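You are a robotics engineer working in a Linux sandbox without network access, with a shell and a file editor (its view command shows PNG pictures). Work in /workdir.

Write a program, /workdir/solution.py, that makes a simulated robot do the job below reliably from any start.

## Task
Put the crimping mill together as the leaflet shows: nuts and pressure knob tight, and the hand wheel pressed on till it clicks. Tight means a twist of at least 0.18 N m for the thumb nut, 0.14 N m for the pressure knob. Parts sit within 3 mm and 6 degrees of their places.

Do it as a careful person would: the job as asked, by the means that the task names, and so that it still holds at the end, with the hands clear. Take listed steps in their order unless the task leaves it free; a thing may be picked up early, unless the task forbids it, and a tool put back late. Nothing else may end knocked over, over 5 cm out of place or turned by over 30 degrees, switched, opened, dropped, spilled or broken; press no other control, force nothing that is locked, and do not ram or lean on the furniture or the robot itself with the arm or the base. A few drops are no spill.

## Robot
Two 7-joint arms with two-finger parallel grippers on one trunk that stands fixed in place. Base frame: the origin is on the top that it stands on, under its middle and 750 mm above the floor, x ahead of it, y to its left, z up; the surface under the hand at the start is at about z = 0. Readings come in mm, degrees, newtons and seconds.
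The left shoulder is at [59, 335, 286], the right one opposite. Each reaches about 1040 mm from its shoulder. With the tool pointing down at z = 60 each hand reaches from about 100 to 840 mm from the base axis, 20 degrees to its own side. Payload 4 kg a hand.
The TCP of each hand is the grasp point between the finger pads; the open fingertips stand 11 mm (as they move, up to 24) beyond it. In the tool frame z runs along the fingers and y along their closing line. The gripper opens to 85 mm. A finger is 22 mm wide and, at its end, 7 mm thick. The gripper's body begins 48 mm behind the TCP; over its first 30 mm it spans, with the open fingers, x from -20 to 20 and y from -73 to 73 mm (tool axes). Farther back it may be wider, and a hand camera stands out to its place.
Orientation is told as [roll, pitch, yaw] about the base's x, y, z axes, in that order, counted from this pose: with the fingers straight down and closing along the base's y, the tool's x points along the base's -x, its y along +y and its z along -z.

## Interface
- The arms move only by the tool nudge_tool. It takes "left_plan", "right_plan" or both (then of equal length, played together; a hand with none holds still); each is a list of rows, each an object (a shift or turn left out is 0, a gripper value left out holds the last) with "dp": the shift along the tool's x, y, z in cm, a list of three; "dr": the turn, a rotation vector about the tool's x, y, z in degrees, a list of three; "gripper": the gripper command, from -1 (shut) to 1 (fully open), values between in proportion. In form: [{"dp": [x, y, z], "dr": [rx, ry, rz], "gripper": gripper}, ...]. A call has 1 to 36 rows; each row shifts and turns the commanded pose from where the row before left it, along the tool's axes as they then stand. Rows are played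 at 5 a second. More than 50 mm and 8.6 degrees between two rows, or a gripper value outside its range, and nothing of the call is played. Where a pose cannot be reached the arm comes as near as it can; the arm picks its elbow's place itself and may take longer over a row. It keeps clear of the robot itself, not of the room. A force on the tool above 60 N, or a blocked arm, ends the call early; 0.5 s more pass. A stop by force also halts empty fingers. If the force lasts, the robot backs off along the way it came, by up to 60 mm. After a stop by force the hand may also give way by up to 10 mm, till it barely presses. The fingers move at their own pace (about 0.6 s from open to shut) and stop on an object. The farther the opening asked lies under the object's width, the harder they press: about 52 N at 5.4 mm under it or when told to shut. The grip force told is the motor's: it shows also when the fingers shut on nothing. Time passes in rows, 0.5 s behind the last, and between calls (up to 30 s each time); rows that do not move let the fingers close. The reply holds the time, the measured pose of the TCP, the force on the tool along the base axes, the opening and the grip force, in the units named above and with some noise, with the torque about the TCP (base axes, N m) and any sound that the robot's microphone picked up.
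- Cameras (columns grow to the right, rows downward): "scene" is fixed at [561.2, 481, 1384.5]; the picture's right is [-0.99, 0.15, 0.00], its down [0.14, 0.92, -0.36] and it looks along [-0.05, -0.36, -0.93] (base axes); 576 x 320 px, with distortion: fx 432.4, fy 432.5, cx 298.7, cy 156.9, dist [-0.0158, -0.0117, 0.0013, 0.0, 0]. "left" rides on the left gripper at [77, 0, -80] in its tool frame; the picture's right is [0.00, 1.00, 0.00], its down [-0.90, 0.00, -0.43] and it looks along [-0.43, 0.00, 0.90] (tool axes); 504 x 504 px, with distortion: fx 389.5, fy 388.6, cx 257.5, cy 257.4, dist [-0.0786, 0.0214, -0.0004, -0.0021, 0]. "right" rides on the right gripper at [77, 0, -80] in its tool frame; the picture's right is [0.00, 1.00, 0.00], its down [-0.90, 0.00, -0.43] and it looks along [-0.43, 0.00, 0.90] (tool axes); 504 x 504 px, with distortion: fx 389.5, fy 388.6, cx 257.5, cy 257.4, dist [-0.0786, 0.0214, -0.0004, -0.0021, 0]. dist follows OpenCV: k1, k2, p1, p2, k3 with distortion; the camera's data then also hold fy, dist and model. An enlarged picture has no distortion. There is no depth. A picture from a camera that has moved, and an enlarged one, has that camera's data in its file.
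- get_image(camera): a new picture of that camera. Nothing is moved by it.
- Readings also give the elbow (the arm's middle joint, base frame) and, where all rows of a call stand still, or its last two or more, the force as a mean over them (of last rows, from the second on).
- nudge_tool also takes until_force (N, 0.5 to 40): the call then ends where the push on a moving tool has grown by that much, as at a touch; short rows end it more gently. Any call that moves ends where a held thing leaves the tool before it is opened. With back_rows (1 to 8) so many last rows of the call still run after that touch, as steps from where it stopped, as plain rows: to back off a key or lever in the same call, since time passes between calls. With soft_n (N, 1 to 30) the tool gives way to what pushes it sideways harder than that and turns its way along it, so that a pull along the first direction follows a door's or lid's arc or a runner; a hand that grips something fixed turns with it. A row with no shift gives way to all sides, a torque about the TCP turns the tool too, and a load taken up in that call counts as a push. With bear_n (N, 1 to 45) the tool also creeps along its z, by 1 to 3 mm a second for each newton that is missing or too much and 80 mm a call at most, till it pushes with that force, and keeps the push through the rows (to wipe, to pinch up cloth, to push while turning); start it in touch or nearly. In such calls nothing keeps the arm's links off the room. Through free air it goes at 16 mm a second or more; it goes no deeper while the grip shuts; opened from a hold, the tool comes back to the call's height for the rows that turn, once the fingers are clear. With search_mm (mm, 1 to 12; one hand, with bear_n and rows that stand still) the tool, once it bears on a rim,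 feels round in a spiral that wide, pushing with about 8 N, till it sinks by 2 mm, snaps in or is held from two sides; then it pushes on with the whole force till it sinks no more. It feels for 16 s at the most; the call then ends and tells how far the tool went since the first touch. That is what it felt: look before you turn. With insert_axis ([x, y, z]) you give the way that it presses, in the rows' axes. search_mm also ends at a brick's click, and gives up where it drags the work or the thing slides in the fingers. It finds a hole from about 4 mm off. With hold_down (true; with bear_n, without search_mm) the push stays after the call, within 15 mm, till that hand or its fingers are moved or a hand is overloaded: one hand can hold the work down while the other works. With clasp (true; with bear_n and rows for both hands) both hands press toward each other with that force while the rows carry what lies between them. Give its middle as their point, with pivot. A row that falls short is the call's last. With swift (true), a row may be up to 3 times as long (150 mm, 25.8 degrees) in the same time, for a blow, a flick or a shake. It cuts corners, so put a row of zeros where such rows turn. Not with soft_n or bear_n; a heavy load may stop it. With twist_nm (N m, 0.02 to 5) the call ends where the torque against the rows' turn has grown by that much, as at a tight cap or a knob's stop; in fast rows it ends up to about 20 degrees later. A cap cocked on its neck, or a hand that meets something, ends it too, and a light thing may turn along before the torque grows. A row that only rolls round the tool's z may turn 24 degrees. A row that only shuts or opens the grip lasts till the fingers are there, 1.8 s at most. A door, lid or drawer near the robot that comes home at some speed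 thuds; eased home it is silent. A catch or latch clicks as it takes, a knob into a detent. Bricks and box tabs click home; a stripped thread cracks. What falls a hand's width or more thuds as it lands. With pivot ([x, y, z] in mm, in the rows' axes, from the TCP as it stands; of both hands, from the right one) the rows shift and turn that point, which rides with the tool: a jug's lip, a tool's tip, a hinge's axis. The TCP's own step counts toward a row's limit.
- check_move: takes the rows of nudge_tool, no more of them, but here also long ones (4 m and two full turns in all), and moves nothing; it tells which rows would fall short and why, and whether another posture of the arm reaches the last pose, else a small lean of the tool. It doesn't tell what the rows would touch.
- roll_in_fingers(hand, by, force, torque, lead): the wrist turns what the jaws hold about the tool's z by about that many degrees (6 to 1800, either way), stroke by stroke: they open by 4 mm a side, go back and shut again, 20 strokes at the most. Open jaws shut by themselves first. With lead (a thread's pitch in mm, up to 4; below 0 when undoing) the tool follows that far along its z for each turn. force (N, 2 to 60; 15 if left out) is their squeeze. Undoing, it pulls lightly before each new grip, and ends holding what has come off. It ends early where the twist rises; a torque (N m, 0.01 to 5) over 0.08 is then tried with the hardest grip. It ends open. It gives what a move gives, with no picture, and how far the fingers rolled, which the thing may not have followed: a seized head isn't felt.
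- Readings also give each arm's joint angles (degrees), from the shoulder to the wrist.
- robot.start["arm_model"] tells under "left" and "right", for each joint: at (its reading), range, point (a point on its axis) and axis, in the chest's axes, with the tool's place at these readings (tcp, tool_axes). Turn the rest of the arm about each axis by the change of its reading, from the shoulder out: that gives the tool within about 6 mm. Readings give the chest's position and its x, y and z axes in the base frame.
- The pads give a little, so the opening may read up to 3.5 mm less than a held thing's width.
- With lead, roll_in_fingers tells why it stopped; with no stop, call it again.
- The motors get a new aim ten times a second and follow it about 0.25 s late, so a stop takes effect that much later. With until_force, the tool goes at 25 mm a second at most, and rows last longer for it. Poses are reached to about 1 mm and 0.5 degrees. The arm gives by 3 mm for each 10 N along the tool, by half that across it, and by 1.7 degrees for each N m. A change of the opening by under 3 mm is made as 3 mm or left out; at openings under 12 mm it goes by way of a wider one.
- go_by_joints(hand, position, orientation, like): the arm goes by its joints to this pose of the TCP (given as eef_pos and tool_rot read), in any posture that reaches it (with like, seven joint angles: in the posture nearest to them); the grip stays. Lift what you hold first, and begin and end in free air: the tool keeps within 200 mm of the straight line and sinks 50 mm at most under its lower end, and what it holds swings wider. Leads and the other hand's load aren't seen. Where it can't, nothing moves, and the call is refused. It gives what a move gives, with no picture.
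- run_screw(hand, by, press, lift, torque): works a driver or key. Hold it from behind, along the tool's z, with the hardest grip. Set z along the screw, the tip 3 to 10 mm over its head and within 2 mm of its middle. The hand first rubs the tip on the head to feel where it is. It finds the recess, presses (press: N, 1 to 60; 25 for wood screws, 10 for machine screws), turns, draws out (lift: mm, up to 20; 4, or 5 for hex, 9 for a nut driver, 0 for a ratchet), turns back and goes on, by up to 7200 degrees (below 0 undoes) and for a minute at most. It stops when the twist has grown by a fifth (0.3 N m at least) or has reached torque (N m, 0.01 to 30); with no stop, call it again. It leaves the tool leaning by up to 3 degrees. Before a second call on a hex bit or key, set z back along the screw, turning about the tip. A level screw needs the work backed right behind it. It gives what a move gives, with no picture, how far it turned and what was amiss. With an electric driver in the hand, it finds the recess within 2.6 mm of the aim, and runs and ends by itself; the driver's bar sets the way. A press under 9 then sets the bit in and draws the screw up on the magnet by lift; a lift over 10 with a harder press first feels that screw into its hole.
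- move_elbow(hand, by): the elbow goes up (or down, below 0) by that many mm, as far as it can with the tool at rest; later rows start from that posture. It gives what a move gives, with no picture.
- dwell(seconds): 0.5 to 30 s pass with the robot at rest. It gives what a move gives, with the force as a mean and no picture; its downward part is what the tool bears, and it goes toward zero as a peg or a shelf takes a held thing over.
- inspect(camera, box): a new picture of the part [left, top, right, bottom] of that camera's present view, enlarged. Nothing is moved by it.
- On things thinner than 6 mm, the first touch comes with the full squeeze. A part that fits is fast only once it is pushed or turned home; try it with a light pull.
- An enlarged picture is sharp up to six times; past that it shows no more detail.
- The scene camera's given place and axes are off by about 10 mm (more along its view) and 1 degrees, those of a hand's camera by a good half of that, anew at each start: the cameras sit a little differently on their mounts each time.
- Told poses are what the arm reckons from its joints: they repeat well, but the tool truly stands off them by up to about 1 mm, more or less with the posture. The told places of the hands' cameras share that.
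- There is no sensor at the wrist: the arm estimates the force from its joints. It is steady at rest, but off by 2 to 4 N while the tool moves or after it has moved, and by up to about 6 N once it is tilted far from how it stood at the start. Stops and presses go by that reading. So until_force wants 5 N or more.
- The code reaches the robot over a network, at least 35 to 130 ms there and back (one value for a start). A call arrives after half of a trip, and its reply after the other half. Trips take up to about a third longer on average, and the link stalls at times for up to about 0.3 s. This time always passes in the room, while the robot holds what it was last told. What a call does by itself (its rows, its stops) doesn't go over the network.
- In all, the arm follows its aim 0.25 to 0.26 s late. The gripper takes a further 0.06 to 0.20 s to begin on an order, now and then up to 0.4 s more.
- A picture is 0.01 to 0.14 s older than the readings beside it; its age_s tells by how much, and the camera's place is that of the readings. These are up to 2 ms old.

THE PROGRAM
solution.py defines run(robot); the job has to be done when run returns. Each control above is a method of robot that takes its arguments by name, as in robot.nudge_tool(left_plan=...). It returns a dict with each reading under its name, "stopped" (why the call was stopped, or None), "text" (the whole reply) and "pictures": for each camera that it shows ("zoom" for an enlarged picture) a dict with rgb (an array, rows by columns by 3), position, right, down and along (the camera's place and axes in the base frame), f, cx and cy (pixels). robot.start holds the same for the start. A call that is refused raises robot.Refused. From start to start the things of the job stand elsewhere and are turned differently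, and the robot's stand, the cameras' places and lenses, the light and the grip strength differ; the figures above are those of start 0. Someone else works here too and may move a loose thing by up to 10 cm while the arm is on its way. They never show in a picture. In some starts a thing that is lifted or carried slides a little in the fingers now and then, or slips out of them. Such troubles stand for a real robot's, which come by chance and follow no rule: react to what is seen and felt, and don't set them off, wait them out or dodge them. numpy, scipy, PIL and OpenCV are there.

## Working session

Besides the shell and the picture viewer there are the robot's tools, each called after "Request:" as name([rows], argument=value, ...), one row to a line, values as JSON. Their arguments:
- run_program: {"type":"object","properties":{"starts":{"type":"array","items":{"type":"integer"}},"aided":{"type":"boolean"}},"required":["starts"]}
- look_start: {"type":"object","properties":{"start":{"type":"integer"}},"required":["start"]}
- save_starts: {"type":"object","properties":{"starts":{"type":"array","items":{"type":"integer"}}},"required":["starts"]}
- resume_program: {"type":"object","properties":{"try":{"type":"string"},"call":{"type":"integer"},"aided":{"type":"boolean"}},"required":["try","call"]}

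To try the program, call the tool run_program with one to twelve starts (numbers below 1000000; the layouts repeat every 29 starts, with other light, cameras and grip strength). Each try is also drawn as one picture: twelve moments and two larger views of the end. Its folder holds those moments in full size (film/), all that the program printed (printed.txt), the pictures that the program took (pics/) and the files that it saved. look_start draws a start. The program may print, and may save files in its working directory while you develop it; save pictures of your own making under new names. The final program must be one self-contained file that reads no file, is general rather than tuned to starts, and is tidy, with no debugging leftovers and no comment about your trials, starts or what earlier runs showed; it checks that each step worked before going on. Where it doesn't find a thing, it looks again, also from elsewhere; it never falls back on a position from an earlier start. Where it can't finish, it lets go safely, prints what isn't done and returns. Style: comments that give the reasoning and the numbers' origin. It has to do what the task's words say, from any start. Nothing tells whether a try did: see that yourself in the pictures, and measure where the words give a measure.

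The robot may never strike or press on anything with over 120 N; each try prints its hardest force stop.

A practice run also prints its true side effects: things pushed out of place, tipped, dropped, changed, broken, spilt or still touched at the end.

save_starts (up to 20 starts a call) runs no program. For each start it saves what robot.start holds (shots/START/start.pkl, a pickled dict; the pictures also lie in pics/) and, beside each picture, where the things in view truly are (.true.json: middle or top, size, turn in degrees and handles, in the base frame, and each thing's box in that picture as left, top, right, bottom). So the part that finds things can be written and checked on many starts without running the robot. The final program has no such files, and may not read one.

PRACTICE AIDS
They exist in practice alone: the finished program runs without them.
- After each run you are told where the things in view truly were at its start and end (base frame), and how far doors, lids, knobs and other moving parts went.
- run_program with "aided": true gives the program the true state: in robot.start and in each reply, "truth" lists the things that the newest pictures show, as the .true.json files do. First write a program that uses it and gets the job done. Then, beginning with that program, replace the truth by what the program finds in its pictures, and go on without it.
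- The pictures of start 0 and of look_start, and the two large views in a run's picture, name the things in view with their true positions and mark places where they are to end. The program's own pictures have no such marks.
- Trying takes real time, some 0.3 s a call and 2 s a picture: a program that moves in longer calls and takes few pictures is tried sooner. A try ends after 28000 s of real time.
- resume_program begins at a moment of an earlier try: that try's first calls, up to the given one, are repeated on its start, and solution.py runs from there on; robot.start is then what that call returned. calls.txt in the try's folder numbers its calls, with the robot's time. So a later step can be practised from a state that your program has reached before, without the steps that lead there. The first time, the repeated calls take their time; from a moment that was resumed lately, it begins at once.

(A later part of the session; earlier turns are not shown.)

```bash
cd /workdir/runs; sed -n '/== hand wheel at call 772/,$p' 038_start217/log.txt | grep -v 'load firm\|frame True' | cut -c1-200 | head -90
```

```text
== hand wheel at call 772 t 1710.8 real 3398 cpu 408
      #773 t=1713.3 real=2.2 nudge_ r n=8  p=[413.5, -126.5, 125.3] r=[2.8, 30.0, 140.6] F=[-0.5, 1.8, -0.8] M=[-0.22, -0.13, -0.15] w=85.1 g=0.0 
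   seat hand wheel off [  0.48  -0.39  -1.32 -14.94  -0.46   0.05] 35 [(0.88, 468, 33.3), (0.87, 470, 33.6), (0.85, 460, 35.9)]
   press plan left cost inf lean 20 aside -40 tq 10.8 crank [-0.01  0.97  0.26] way [-0.79  0.62 -0.  ] tcp [ 420.99 -156.07   47.59]
      #776 t=1718.3 real=3.9 nudge_ r n=6  p=[399.6, -123.2, 88.2] r=[30.8, 12.8, 149.7] F=[-1.5, 1.3, -0.1] M=[-0.17, -0.03, 0.18] w=85.1 g=0.1 
      #778 t=1719.7 real=1.2 nudge_ r n=3  p=[450.7, -153.0, 103.3] r=[30.7, 12.8, 149.7] F=[-2.5, 1.4, -1.5] M=[-0.23, -0.03, 0.17] w=85.1 g=0.1 
   read hand wheel merit 0.70 at [ 440.9 -156.5   31.8] tilt 4 moved [ 0.57  1.62 -0.28  3.73  0.84 -0.96]
   plan hand wheel  right cost 5.5 drop 0.0 tilt 38 lean 20 hold 0.92 w 45.6
      #780 t=1723.0 real=2.4 nudge_ r n=1  p=[450.4, -152.8, 103.0] r=[30.7, 12.8, 149.7] F=[-2.5, 1.4, -1.5] M=[-0.24, -0.02, 0.17] w=55.1 g=0.0 
      #781 t=1724.8 real=1.6 nudge_ r n=6  p=[494.2, -94.1, 152.1] r=[35.2, 15.8, 152.5] F=[-2.5, 0.5, -0.6] M=[0.1, -0.29, 0.21] w=55.1 g=0.2 
      #782 t=1731.0 real=4.8 nudge_ r n=28 {'until_force': 8} p=[450.2, -149.7, 47.5] r=[35.2, 15.8, 152.5] F=[-1.2, 0.6, -0.8] M=[0.07, -0.04, 0.34] w=55.1 g=0.1  j=[40, 55, -4, 83, 28, 75, -91]
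      #783 t=1732.5 real=4.6 nudge_ r n=1  p=[450.3, -149.7, 48.0] r=[35.6, 15.8, 152.6] F=[-1.5, 0.9, 2.0] M=[-0.02, -0.04, 0.19] w=42.9 g=40.8 
      #784 t=1734.2 real=7.1 nudge_ r n=6 {'until_force': 12} p=[433.2, -135.7, 47.2] r=[35.5, 15.7, 152.6] F=[-1.5, -0.6, -0.1] M=[0.29, -0.15, 0.17] w=42.9 g=41.0 
      #785 t=1736.9 real=3.8 nudge_ r n=10  p=[425.3, -144.8, 53.0] r=[0.2, 20.1, 142.0] F=[0.6, -0.7, 0.2] M=[0.18, 0.31, -0.11] w=42.9 g=41.2  j=[44, 36, 3, 119, 42, 28, -117]
      #788 t=1739.1 real=2.8 nudge_ r n=3  p=[426.1, -145.1, 66.7] r=[0.1, 20.1, 141.9] F=[-1.2, 1.2, 0.1] M=[-0.03, 0.08, -0.19] w=42.9 g=40.5 
      #791 t=1741.4 real=2.8 nudge_ r n=3  p=[425.8, -144.8, 52.4] r=[0.2, 20.1, 142.0] F=[-0.4, 1.2, 0.6] M=[-0.08, 0.0, -0.01] w=42.9 g=40.4 
      #792 t=1742.8 real=2.0 nudge_ r n=3  p=[432.8, -149.3, 56.9] r=[-0.2, 18.1, 141.8] F=[-2.3, 0.7, -0.8] M=[-0.15, -0.21, 0.0] w=42.9 g=40.5 
      #795 t=1744.8 real=6.5 nudge_ r n=6 {'until_force': 8} p=[435.6, -151.9, 56.4] r=[0.0, 18.0, 142.3] F=[-1.2, 1.7, 0.0] M=[-0.23, -0.06, -0.1] w=42.9 g=41.0 ["stopped in row 5 (right hand): the f
      #796 t=1746.3 real=7.2 nudge_ r n=8 {'until_force': 10} p=[435.7, -152.4, 56.5] r=[0.2, 17.5, 142.5] F=[-2.3, 1.9, 0.4] M=[-0.15, -0.04, -0.13] w=42.9 g=40.2 ["stopped in row 4 (right hand): the
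      #797 t=1747.7 real=3.1 nudge_ r n=4 {'until_force': 12} p=[428.2, -145.7, 56.4] r=[0.4, 17.9, 142.1] F=[-1.3, 0.6, -0.9] M=[0.07, -0.13, -0.11] w=42.9 g=40.5 
      #798 t=1749.5 real=2.7 nudge_ r n=6  p=[427.7, -145.5, 55.5] r=[0.0, 18.6, 142.1] F=[-0.4, 1.8, -0.1] M=[-0.33, 0.16, 0.05] w=42.9 g=40.7 
      #801 t=1751.9 real=2.9 nudge_ r n=2  p=[432.5, -149.8, 55.5] r=[-0.3, 19.6, 141.9] F=[-0.8, 1.9, -0.3] M=[-0.35, 0.23, -0.04] w=42.9 g=40.6 
      #804 t=1753.4 real=1.6 nudge_ r n=2  p=[432.4, -149.5, 56.7] r=[0.3, 18.6, 142.2] F=[-0.1, 2.0, -0.3] M=[-0.31, 0.33, -0.08] w=42.9 g=41.1 
      #807 t=1755.4 real=4.5 nudge_ r n=6 {'until_force': 8} p=[436.4, -151.4, 56.3] r=[0.3, 18.0, 141.8] F=[-1.2, 1.2, -0.5] M=[-0.12, 0.3, 0.0] w=42.9 g=40.8 ["stopped in row 4 (right hand): the for
      #808 t=1757.0 real=7.7 nudge_ r n=8 {'until_force': 10} p=[435.6, -152.6, 56.4] r=[0.1, 17.9, 141.9] F=[-0.9, 0.5, -0.8] M=[-0.1, 0.29, -0.04] w=42.9 g=40.9 ["stopped in row 5 (right hand): the 
      #809 t=1758.4 real=3.4 nudge_ r n=4 {'until_force': 12} p=[428.0, -145.4, 56.3] r=[0.0, 18.0, 142.0] F=[-0.7, 1.3, 0.2] M=[-0.07, 0.14, 0.01] w=42.9 g=40.6 
      #810 t=1760.3 real=2.7 nudge_ r n=6  p=[427.7, -145.5, 56.4] r=[0.0, 18.5, 142.1] F=[0.0, 1.4, -0.3] M=[-0.19, 0.13, -0.07] w=42.9 g=40.0 
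      #813 t=1761.7 real=1.8 nudge_ r n=2  p=[432.8, -149.1, 56.1] r=[0.0, 19.4, 141.6] F=[-0.7, 1.2, -0.3] M=[-0.22, 0.12, -0.12] w=42.9 g=40.3 
      #816 t=1763.2 real=1.7 nudge_ r n=2  p=[432.6, -149.1, 56.8] r=[0.2, 18.2, 142.2] F=[-0.5, 0.1, 0.2] M=[0.03, 0.15, -0.03] w=42.9 g=40.5 
      #819 t=1765.1 real=5.6 nudge_ r n=6 {'until_force': 8} p=[435.9, -151.6, 55.3] r=[0.2, 18.2, 142.2] F=[0.3, 1.3, 0.9] M=[-0.06, 0.3, -0.01] w=42.9 g=40.4 ["stopped in row 4 (right hand): the for
      #820 t=1766.6 real=7.3 nudge_ r n=8 {'until_force': 10} p=[435.8, -151.7, 55.4] r=[0.2, 18.2, 142.2] F=[-0.9, 1.3, 0.4] M=[-0.07, 0.25, 0.03] w=42.9 g=40.0 ["stopped in row 5 (right hand): the f
      #821 t=1768.0 real=2.9 nudge_ r n=4 {'until_force': 12} p=[428.8, -146.1, 54.8] r=[0.2, 18.2, 142.2] F=[-0.8, -0.6, -0.5] M=[0.14, 0.03, 0.07] w=42.9 g=40.5 
      #822 t=1769.9 real=2.6 nudge_ r n=6  p=[427.6, -146.1, 56.7] r=[0.1, 18.1, 142.1] F=[-2.7, 0.5, 0.5] M=[-0.09, -0.26, 0.05] w=42.9 g=40.7 
      #825 t=1772.2 real=3.0 nudge_ r n=2  p=[431.8, -148.8, 56.3] r=[-0.1, 19.2, 141.5] F=[-0.9, 1.0, -0.3] M=[-0.24, -0.04, 0.04] w=42.9 g=40.1 
      #828 t=1773.7 real=1.8 nudge_ r n=2  p=[432.1, -149.1, 56.3] r=[0.1, 18.1, 142.1] F=[0.6, 0.7, -0.4] M=[-0.08, 0.16, 0.0] w=42.9 g=40.9 
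      #831 t=1776.5 real=6.3 nudge_ r n=6 {'until_force': 8} p=[436.0, -152.3, 56.9] r=[0.1, 18.1, 142.1] F=[-1.3, 2.3, 0.5] M=[-0.12, 0.1, -0.05] w=42.9 g=40.3 ["stopped in row 4 (right hand): the fo
      #832 t=1778.0 real=6.8 nudge_ r n=8 {'until_force': 10} p=[435.8, -152.6, 56.8] r=[0.4, 17.9, 142.4] F=[-1.0, 1.2, -0.6] M=[-0.07, 0.01, 0.0] w=42.9 g=40.8 ["stopped in row 5 (right hand): the f
      #833 t=1779.4 real=2.5 nudge_ r n=4 {'until_force': 12} p=[427.6, -146.0, 56.6] r=[0.3, 17.9, 142.3] F=[-0.1, 0.5, -0.3] M=[-0.04, 0.15, 0.07] w=42.9 g=40.4 
      #834 t=1781.3 real=2.3 nudge_ r n=6  p=[427.1, -145.8, 56.4] r=[-0.3, 18.1, 141.8] F=[0.3, 1.2, 0.2] M=[-0.24, 0.21, -0.07] w=42.9 g=40.6 
      #837 t=1782.7 real=1.4 nudge_ r n=2  p=[431.5, -148.9, 56.7] r=[0.1, 19.4, 141.9] F=[-0.2, 0.5, 0.6] M=[-0.17, 0.14, -0.09] w=42.9 g=40.2 
      #840 t=1784.1 real=1.6 nudge_ r n=2  p=[432.3, -149.8, 56.5] r=[-0.3, 18.4, 141.8] F=[-1.1, 0.3, -0.7] M=[-0.16, -0.02, -0.04] w=42.9 g=40.5 
      #843 t=1786.1 real=5.3 nudge_ r n=6 {'until_force': 8} p=[436.7, -151.6, 56.5] r=[0.4, 17.8, 142.3] F=[-1.6, 2.0, -0.2] M=[-0.24, -0.05, -0.1] w=42.9 g=40.0 ["stopped in row 4 (right hand): the 
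      #844 t=1787.6 real=5.7 nudge_ r n=8 {'until_force': 10} p=[436.8, -151.1, 56.1] r=[-0.3, 18.3, 142.3] F=[-1.1, 1.4, -0.3] M=[-0.1, -0.04, -0.02] w=42.9 g=40.8 ["stopped in row 5 (right hand): th
      #845 t=1789.0 real=2.3 nudge_ r n=4 {'until_force': 12} p=[428.4, -145.1, 56.0] r=[-0.1, 18.8, 141.8] F=[-0.3, 1.2, 0.5] M=[0.06, 0.02, -0.05] w=42.9 g=40.3 
      #846 t=1790.8 real=2.2 nudge_ r n=6  p=[427.9, -146.7, 56.7] r=[0.2, 18.1, 141.9] F=[-0.1, 1.0, 1.0] M=[-0.06, 0.19, 0.01] w=42.9 g=40.7 
      #849 t=1792.3 real=1.4 nudge_ r n=2  p=[432.1, -148.9, 56.5] r=[0.2, 19.5, 141.5] F=[-0.9, 1.1, -0.8] M=[-0.24, -0.01, -0.08] w=42.9 g=40.4 
      #852 t=1793.7 real=1.5 nudge_ r n=2  p=[432.6, -149.9, 56.3] r=[0.4, 18.3, 142.1] F=[0.0, 0.9, -0.5] M=[-0.2, 0.11, -0.14] w=42.9 g=41.0 
      #855 t=1795.7 real=4.2 nudge_ r n=6 {'until_force': 8} p=[435.2, -153.2, 56.0] r=[0.4, 18.0, 142.3] F=[-0.9, 2.3, -0.2] M=[-0.36, 0.06, -0.08] w=42.9 g=40.6 ["stopped in row 4 (right hand): the 
      #856 t=1797.3 real=6.2 nudge_ r n=8 {'until_force': 10} p=[435.4, -153.0, 56.2] r=[0.2, 18.0, 142.1] F=[-0.5, 2.1, -0.7] M=[-0.24, 0.12, -0.13] w=42.9 g=40.7 ["stopped in row 5 (right hand): the
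      #857 t=1798.7 real=2.4 nudge_ r n=4 {'until_force': 12} p=[427.4, -146.6, 56.6] r=[0.3, 18.4, 141.6] F=[0.2, 1.2, -0.9] M=[-0.1, 0.1, -0.17] w=42.9 g=40.5 
      #858 t=1800.6 real=2.1 nudge_ r n=6  p=[427.1, -146.5, 56.5] r=[-0.1, 18.5, 141.8] F=[-0.5, -0.1, 1.0] M=[0.06, 0.05, 0.06] w=42.9 g=40.3 
      #861 t=1802.0 real=1.4 nudge_ r n=2  p=[432.6, -149.1, 56.6] r=[0.1, 19.0, 141.8] F=[0.4, 0.1, 0.8] M=[0.03, 0.22, -0.17] w=42.9 g=40.1 
      #864 t=1804.4 real=6.8 nudge_ r n=6 {'until_force': 8} p=[444.4, -158.9, 52.9] r=[0.0, 18.3, 141.9] F=[-4.4, 4.1, -3.2] M=[-0.14, 0.12, -0.19] w=42.9 g=40.5 
   inserted [ 1.94  3.4   1.3  -0.12 -0.    0.08]
      #865 t=1806.3 real=3.8 nudge_ r n=1  p=[444.2, -158.8, 52.6] r=[0.0, 18.3, 141.9] F=[-0.1, 1.3, -0.9] M=[-0.17, 0.1, -0.18] w=49.8 g=0.0 
      #866 t=1809.0 real=1.8 nudge_ r n=11  p=[445.8, -159.6, 140.4] r=[0.0, 18.3, 141.9] F=[0.0, 0.6, -0.3] M=[0.03, 0.17, -0.18] w=49.8 g=0.1  j=[37, 25, 0, 113, 28, 40, -96]
      #867 t=1810.2 real=0.8 nudge_ r n=1  p=[445.8, -159.6, 140.2] r=[0.0, 18.3, 141.9] F=[0.0, 0.6, -0.3] M=[0.03, 0.14, -0.17] w=85.1 g=0.1 
   seat hand wheel off [-0.4   0.12 -0.52 -3.45 -0.04  1.96] 35 [(0.8, 206, 33.2), (0.74, 208, 35.9), (0.72, 206, 33.2)]
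   press plan left cost 0.9 lean 20 aside 30 tq 6.0 crank [-0.    0.95 -0.32] way [-0.79  0.62  0.  ] tcp [ 434.91 -140.5    49.12]
      #870 t=1815.2 real=3.6 nudge_ r n=10  p=[430.7, -404.2, 265.7] r=[-1.4, 8.1, 132.1] F=[-0.1, 0.3, -0.5] M=[-0.02, 0.11, -0.03] w=85.1 g=0.2  j=[-2, 7, 7, 108, 4, 58, -41]
      #871 t=1817.4 real=1.6 nudge_ r n=8  p=[421.6, -594.6, 364.9] r=[-0.2, -0.2, 143.8] F=[0.2, 0.8, -0.3] M=[0.01, 0.16, -0.03] w=85.1 g=0.0 
      #872 t=1818.2 real=0.7 move_e r n=0 {'by': 300} p=[421.6, -594.1, 365.1] r=[-0.1, -0.1, 143.8] F=[0.2, 0.3, -0.4] M=[0.11, 0.17, -0.04] w=85.1 g=0.0 ['right hand out of reach, approached as far 
      #873 t=1819.6 real=1.0 nudge_ l n=1  p=[420.5, 594.3, 365.6] r=[-0.1, -0.2, -144.0] F=[-0.7, 0.4, -0.2] M=[-0.22, -0.24, -0.04] w=33.4 g=0.0 
      #874 t=1822.3 real=1.9 nudge_ l n=10  p=[418.3, 348.7, 249.7] r=[6.2, -10.4, -124.1] F=[-1.2, 0.2, 0.4] M=[-0.17, -0.09, -0.03] w=33.4 g=0.1  j=[9, 13, 28, 105, -19, 69, -31]
      #875 t=1824.8 real=1.8 nudge_ l n=10  p=[415.7, 103.2, 144.1] r=[-1.7, -24.2, -88.6] F=[-2.0, 1.6, 0.7] M=[-0.27, -0.21, 0.07] w=33.4 g=0.1  j=[30, 25, 19, 116, -47, 46, -68]
      #876 t=1827.4 real=1.6 nudge_ l n=10  p=[414.9, -125.6, 53.0] r=[-31.5, -17.0, -27.9] F=[0.0, 1.5, 0.7] M=[-0.23, 0.17, 0.07] w=33.4 g=0.1  j=[44, 46, 11, 105, -82, 36, -113]
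      #877 t=1828.4 real=0.7 nudge_ l n=2  p=[414.9, -125.5, 49.8] r=[-31.5, -17.0, -27.9] F=[0.0, 0.8, 0.7] M=[-0.1, 0.15, 0.15] w=33.4 g=0.1 
      #879 t=1829.7 real=0.9 nudge_ l n=3  p=[419.3, -129.4, 49.3] r=[-31.5, -17.1, -27.4] F=[0.7, 0.2, 1.7] M=[0.0, 0.22, 0.08] w=33.4 g=0.0 
      #880 t=1832.2 real=4.3 nudge_ l n=9 {'until_force': 8} p=[434.7, -141.3, 49.4] r=[-31.6, -16.8, -27.6] F=[-1.3, 1.9, 1.6] M=[-0.17, -0.03, 0.12] w=33.4 g=0.0 ["stopped in row 9 (left hand): the 
      #881 t=1833.5 real=4.8 nudge_ r n=1  p=[421.6, -594.1, 365.0] r=[-0.1, -0.1, 143.8] F=[0.4, 0.2, -0.5] M=[0.13, 0.2, -0.05] w=5.3 g=0.0 
      #882 t=1836.3 real=11.1 nudge_ r n=10  p=[524.2, -355.8, 207.5] r=[-1.1, -16.3, 145.6] F=[-0.1, 0.0, 0.6] M=[0.08, -0.07, 0.03] w=5.3 g=0.0  j=[-4, 36, 7, 77, -12, 82, -20]
      #883 t=1838.2 real=8.2 nudge_ r n=7  p=[575.5, -243.1, 130.9] r=[0.1, -24.0, 141.8] F=[0.2, -0.6, -0.8] M=[0.2, 0.04, 0.18] w=5.3 g=0.1 
      #884 t=1839.8 real=7.1 nudge_ r n=6 {'until_force': 6} p=[576.1, -243.2, 124.1] r=[0.1, -24.0, 141.8] F=[0.2, -0.7, 0.3] M=[0.16, 0.09, 0.13] w=5.3 g=0.1 ["stopped in row 5 (right hand): the for
      #885 t=1841.0 real=6.6 nudge_ r n=3  p=[576.2, -243.0, 124.0] r=[0.0, -23.8, 141.8] F=[-0.3, -1.4, 6.1] M=[0.06, 0.11, 0.16] w=4.6 g=1.0 
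      #886 t=1842.2 real=6.2 nudge_ r n=3  p=[576.1, -243.0, 123.9] r=[-0.2, -23.6, 141.9] F=[-0.1, -2.3, 12.3] M=[0.06, 0.07, 0.11] w=4.6 g=0.6 
      #887 t=1843.3 real=5.4 nudge_ r n=3  p=[576.0, -243.0, 123.9] r=[-0.3, -23.4, 141.9] F=[0.5, -2.8, 17.1] M=[0.04, 0.07, 0.12] w=4.6 g=1.0 
      #888 t=1844.5 real=5.0 nudge_ r n=3  p=[575.9, -242.9, 123.9] r=[-0.5, -23.1, 142.0] F=[0.5, -2.9, 23.3] M=[-0.04, 0.06, 0.15] w=4.6 g=1.5 
      #889 t=1845.6 real=5.1 nudge_ r n=3  p=[575.7, -242.9, 123.8] r=[-0.6, -22.8, 142.0] F=[2.6, -4.6, 28.0] M=[-0.09, -0.03, 0.16] w=4.6 g=0.5 
      #890 t=1846.8 real=5.5 nudge_ l n=3  p=[435.0, -141.8, 49.6] r=[-31.5, -16.5, -27.9] F=[-5.2, 8.3, 2.5] M=[-0.36, 0.09, 0.01] w=33.4 g=0.0 
      #891 t=1848.0 real=6.3 nudge_ l n=3  p=[435.1, -141.9, 49.6] r=[-31.5, -16.2, -28.0] F=[-9.8, 13.0, 5.5] M=[-0.21, 0.1, -0.01] w=33.4 g=0.2 
      #892 t=1849.1 real=6.7 nudge_ l n=3  p=[435.4, -142.1, 49.6] r=[-31.5, -15.8, -28.3] F=[-14.8, 17.2, 8.6] M=[-0.16, 0.12, -0.05] w=33.8 g=1.6 
   NOTE #893 left F=[-20.6, 23.6, 11.9] ['heard: snap']
      #893 t=1850.3 real=7.1 nudge_ l n=3  p=[436.4, -143.1, 49.5] r=[-31.5, -15.5, -28.4] F=[-20.6, 23.6, 11.9] M=[-0.12, 0.17, -0.07] w=34.6 g=1.9 ['heard: snap']
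      #894 t=1851.5 real=5.4 nudge_ l n=3  p=[433.0, -140.1, 49.1] r=[-31.6, -16.9, -27.6] F=[0.2, 1.6, -0.6] M=[-0.25, -0.04, 0.12] w=33.4 g=0.1 
      #895 t=1852.8 real=4.4 nudge_ l n=4  p=[415.1, -125.8, 50.0] r=[-31.6, -17.0, -27.6] F=[-0.1, -0.4, 0.6] M=[0.07, -0.02, 0.06] w=33.4 g=0.1 
      #896 t=1854.0 real=4.3 nudge_ r n=3  p=[573.0, -243.0, 124.3] r=[-0.1, -23.8, 141.8] F=[0.6, -1.8, 2.7] M=[0.29, -0.01, 0.04] w=4.6 g=0.1 
      #897 t=1855.5 real=2.0 nudge_ r n=5  p=[571.9, -243.3, 172.2] r=[0.0, -23.9, 141.8] F=[1.5, -1.8, -1.4] M=[0.33, 0.3, -0.03] w=5.3 g=0.1 
      #898 t=1858.2 real=1.6 nudge_ r n=10  p=[469.8, -479.8, 298.2] r=[-0.7, -7.9, 146.6] F=[0.3, -0.7, -1.0] M=[0.28, 0.16, -0.01] w=5.3 g=0.0  j=[-15, 24, 10, 79, -6, 86, -8]
      #899 t=1859.9 real=1.1 nudge_ r n=6  p=[421.6, -594.5, 365.8] r=[-0.1, 0.0, 144.1] F=[0.1, 0.5, -1.5] M=[-0.11, 0.1, -0.11] w=5.3 g=0.0 
      #900 t=1860.8 real=0.5 move_e r n=0 {'by': 300} p=[421.6, -594.5, 365.8] r=[-0.1, 0.0, 144.1] F=[0.2, 0.5, -1.5] M=[-0.11, 0.09, -0.12] w=5.3 g=0.0 ['right hand out of reach, approached as far a
```

```bash
cd /workdir/dev; wc -l m*.py; grep -n "def \|^class " m7_job.py
```

```text
   287 m0_geom.py
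   382 m1_parts.py
   165 m2_fit.py
   334 m3_arm.py
   204 m4_plan.py
   233 m5_find.py
   348 m6_room.py
   636 m7_job.py
     9 m9_run.py
    14 mosaic.py
  2612 total
10:class Job(Room):
11:    def __init__(self, robot):
17:    def free_seats(self, kind):
21:    def seat_targets(self, kind, frame):
25:    def spot_targets(self, kind, relief):
45:    def grips(self, kind, pose, relief):
48:    def distrust(self, tool):
51:    def hand_costs(self, extra=0.0):
54:    def direct_plan(self, kind, pose, grips, relief):
58:    def sequel_cost(self, kind, pose, spots, relief):
71:    def plan(self, thing):
94:    def holding_pose(self, holder, frame, other_arm):
104:    def pressing_plan(self, frame, wheel, relief):
126:    def choose_front(self):
143:    def find(self, kind):
148:    def close_views(self, thing, plan):
160:    def poses_over_grip(self, hand, thing, grip):
170:    def examine(self, thing, plan):
187:    def drag_free(self, thing):
197:        def out_of_grasp(step):
221:    def way_up(self, thing, tool, opening):
228:    def close_on(self, hand, thing, faces, grip):
251:    def take(self, thing, plan):
261:    def match_load(self, hand):
280:    def sight_load(self, hand):
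295:    def lift_clear(self, hand):
302:    def let_go(self, hand):
311:    def set_down(self, hand, target):
319:    def put_back(self, hand):
330:    def tool_for(self, hand, seat, short):
334:    def line_up(self, hand, seat):
362:    def insert(self, hand, seat):
385:    def back_out(self, hand, seat):
391:    def seat_under(self, thing):
400:    def sight_seat(self, hand, thing, seat, allowed=SEATED):
431:    def frame_shift(self, hand):
438:    def take_along_axis(self, thing, seat):
456:    def turn_down(self, hand, seat):
471:    def screw_down(self, thing, seat):
496:    def hold_down(self, holder, pose, force):
508:    def press_on(self, thing):
539:    def crank_in_the_way(self, thing):
544:    def found_at_seat(self, kind):
555:    def bring(self, kind):
578:    def put_in(self, hand, seat):
587:    def fit(self, kind):
599:    def empty_hands(self):
609:    def persist(self, step, *arguments):
624:    def assemble(self):
631:    def withdraw(self):
```

```bash
cd /workdir/runs; ls 038_start217/*.jpg | tail -12; ls 038_start211/*.jpg | tail -14; grep -h 'SLID' -B0 03[4-8]_start*/log.txt | wc -l; for d in 03[4-8]_start*; do awk -v d=$d '/^== /{k=$2" "$3} /SLID/{print d, k, $0}' $d/log.txt; done | cut -c1-170 | grep -i wheel
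```

```text
038_start217/s0824_load.jpg
038_start217/s0827_load.jpg
038_start217/s0830_load.jpg
038_start217/s0836_load.jpg
038_start217/s0839_load.jpg
038_start217/s0842_load.jpg
038_start217/s0848_load.jpg
038_start217/s0851_load.jpg
038_start217/s0854_load.jpg
038_start217/s0860_load.jpg
038_start217/s0863_load.jpg
038_start217/s0869_seathandwheel.jpg
038_start211/s0867_load.jpg
038_start211/s0870_load.jpg
038_start211/s0876_load.jpg
038_start211/s0879_load.jpg
038_start211/s0882_load.jpg
038_start211/s0888_load.jpg
038_start211/s0891_load.jpg
038_start211/s0901_load.jpg
038_start211/s0916_examhandwheel.jpg
038_start211/s0930_load.jpg
038_start211/s0933_load.jpg
038_start211/s0936_load.jpg
038_start211/s0940_load.jpg
038_start211/s0946_seathandwheel.jpg
275
034_start158 hand wheel    load firm 0.78 n 480 slid 0.90 SLID moved [-1.74 -0.21  3.91  0.01  0.58 -0.11]
034_start158 hand wheel    load firm 0.73 n 480 slid 0.87 SLID moved [-1.43 -0.25  3.65 -0.19  0.66  0.13]
036_start174 hand wheel    load firm 0.73 n 332 slid 0.85 SLID moved [-2.67  0.18  4.71 -0.12  0.32  0.46]
036_start174 hand wheel    load firm 0.72 n 334 slid 0.85 SLID moved [-2.33  0.2   4.37 -0.16  0.07  0.58]
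036_start178 hand wheel    load firm 0.52 n 368 slid 0.94 SLID moved [-2.62  0.2   6.48  0.24  1.94 -0.56]
036_start178 hand wheel    load firm 0.50 n 367 slid 0.92 SLID moved [-2.67  0.17  6.73  0.25  2.02 -0.53]
036_start178 hand wheel    load firm 0.24 n 436 slid 0.46 SLID moved [-12.99   0.41   8.3   -0.12  21.35   0.37]
036_start178 hand wheel    load firm 0.26 n 443 slid 0.49 SLID moved [-13.12   0.4    8.47  -0.14  21.48   0.36]
037_start195 hand wheel    load firm 0.61 n 372 slid 0.84 SLID moved [-0.63 -0.05  4.26  0.04 -1.58 -0.24]
037_start195 hand wheel    load firm 0.58 n 370 slid 0.84 SLID moved [ 0.26 -0.03  3.77  0.09 -2.65 -0.09]
038_start210 hand wheel    load firm 0.74 n 380 slid 0.89 SLID moved [-0.84 -0.16  3.57 -0.08  0.83 -0.31]
038_start211 hand wheel    load firm 0.75 n 336 slid 0.87 SLID moved [-2.82  0.36  4.19 -0.05  0.4  -0.12]
038_start211 hand wheel    load firm 0.80 n 336 slid 0.89 SLID moved [-3.21  0.34  4.64 -0.07  0.86  0.03]
038_start211 hand wheel    load firm 0.34 n 339 slid 0.87 SLID moved [-0.08 -0.22  2.52  0.06 -5.3   0.24]
038_start211 hand wheel    load firm 0.39 n 342 slid 0.90 SLID moved [-0.05 -0.25  2.44  0.09 -5.39  0.25]
038_start211 hand wheel    load firm 0.81 n 356 slid 0.90 SLID moved [-2.39 -0.06  2.49  0.    2.13 -0.16]
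038_start211 hand wheel    load firm 0.82 n 356 slid 0.91 SLID moved [-2.43 -0.12  2.56  0.02  2.35 -0.07]
038_start217 hand wheel    load firm 0.77 n 376 slid 0.85 SLID moved [-2.05 -0.07  2.18 -0.01  1.34  0.16]
038_start217 hand wheel    load firm 0.76 n 374 slid 0.86 SLID moved [-2.86  0.06  2.94 -0.03  1.86  0.28]
038_start220 hand wheel    load firm 0.73 n 427 slid 0.91 SLID moved [-1.43 -0.46  4.16 -0.43 -0.01  0.38]
038_start220 hand wheel    load firm 0.69 n 426 slid 0.92 SLID moved [-1.32 -0.51  4.16 -0.53  0.    0.34]
```

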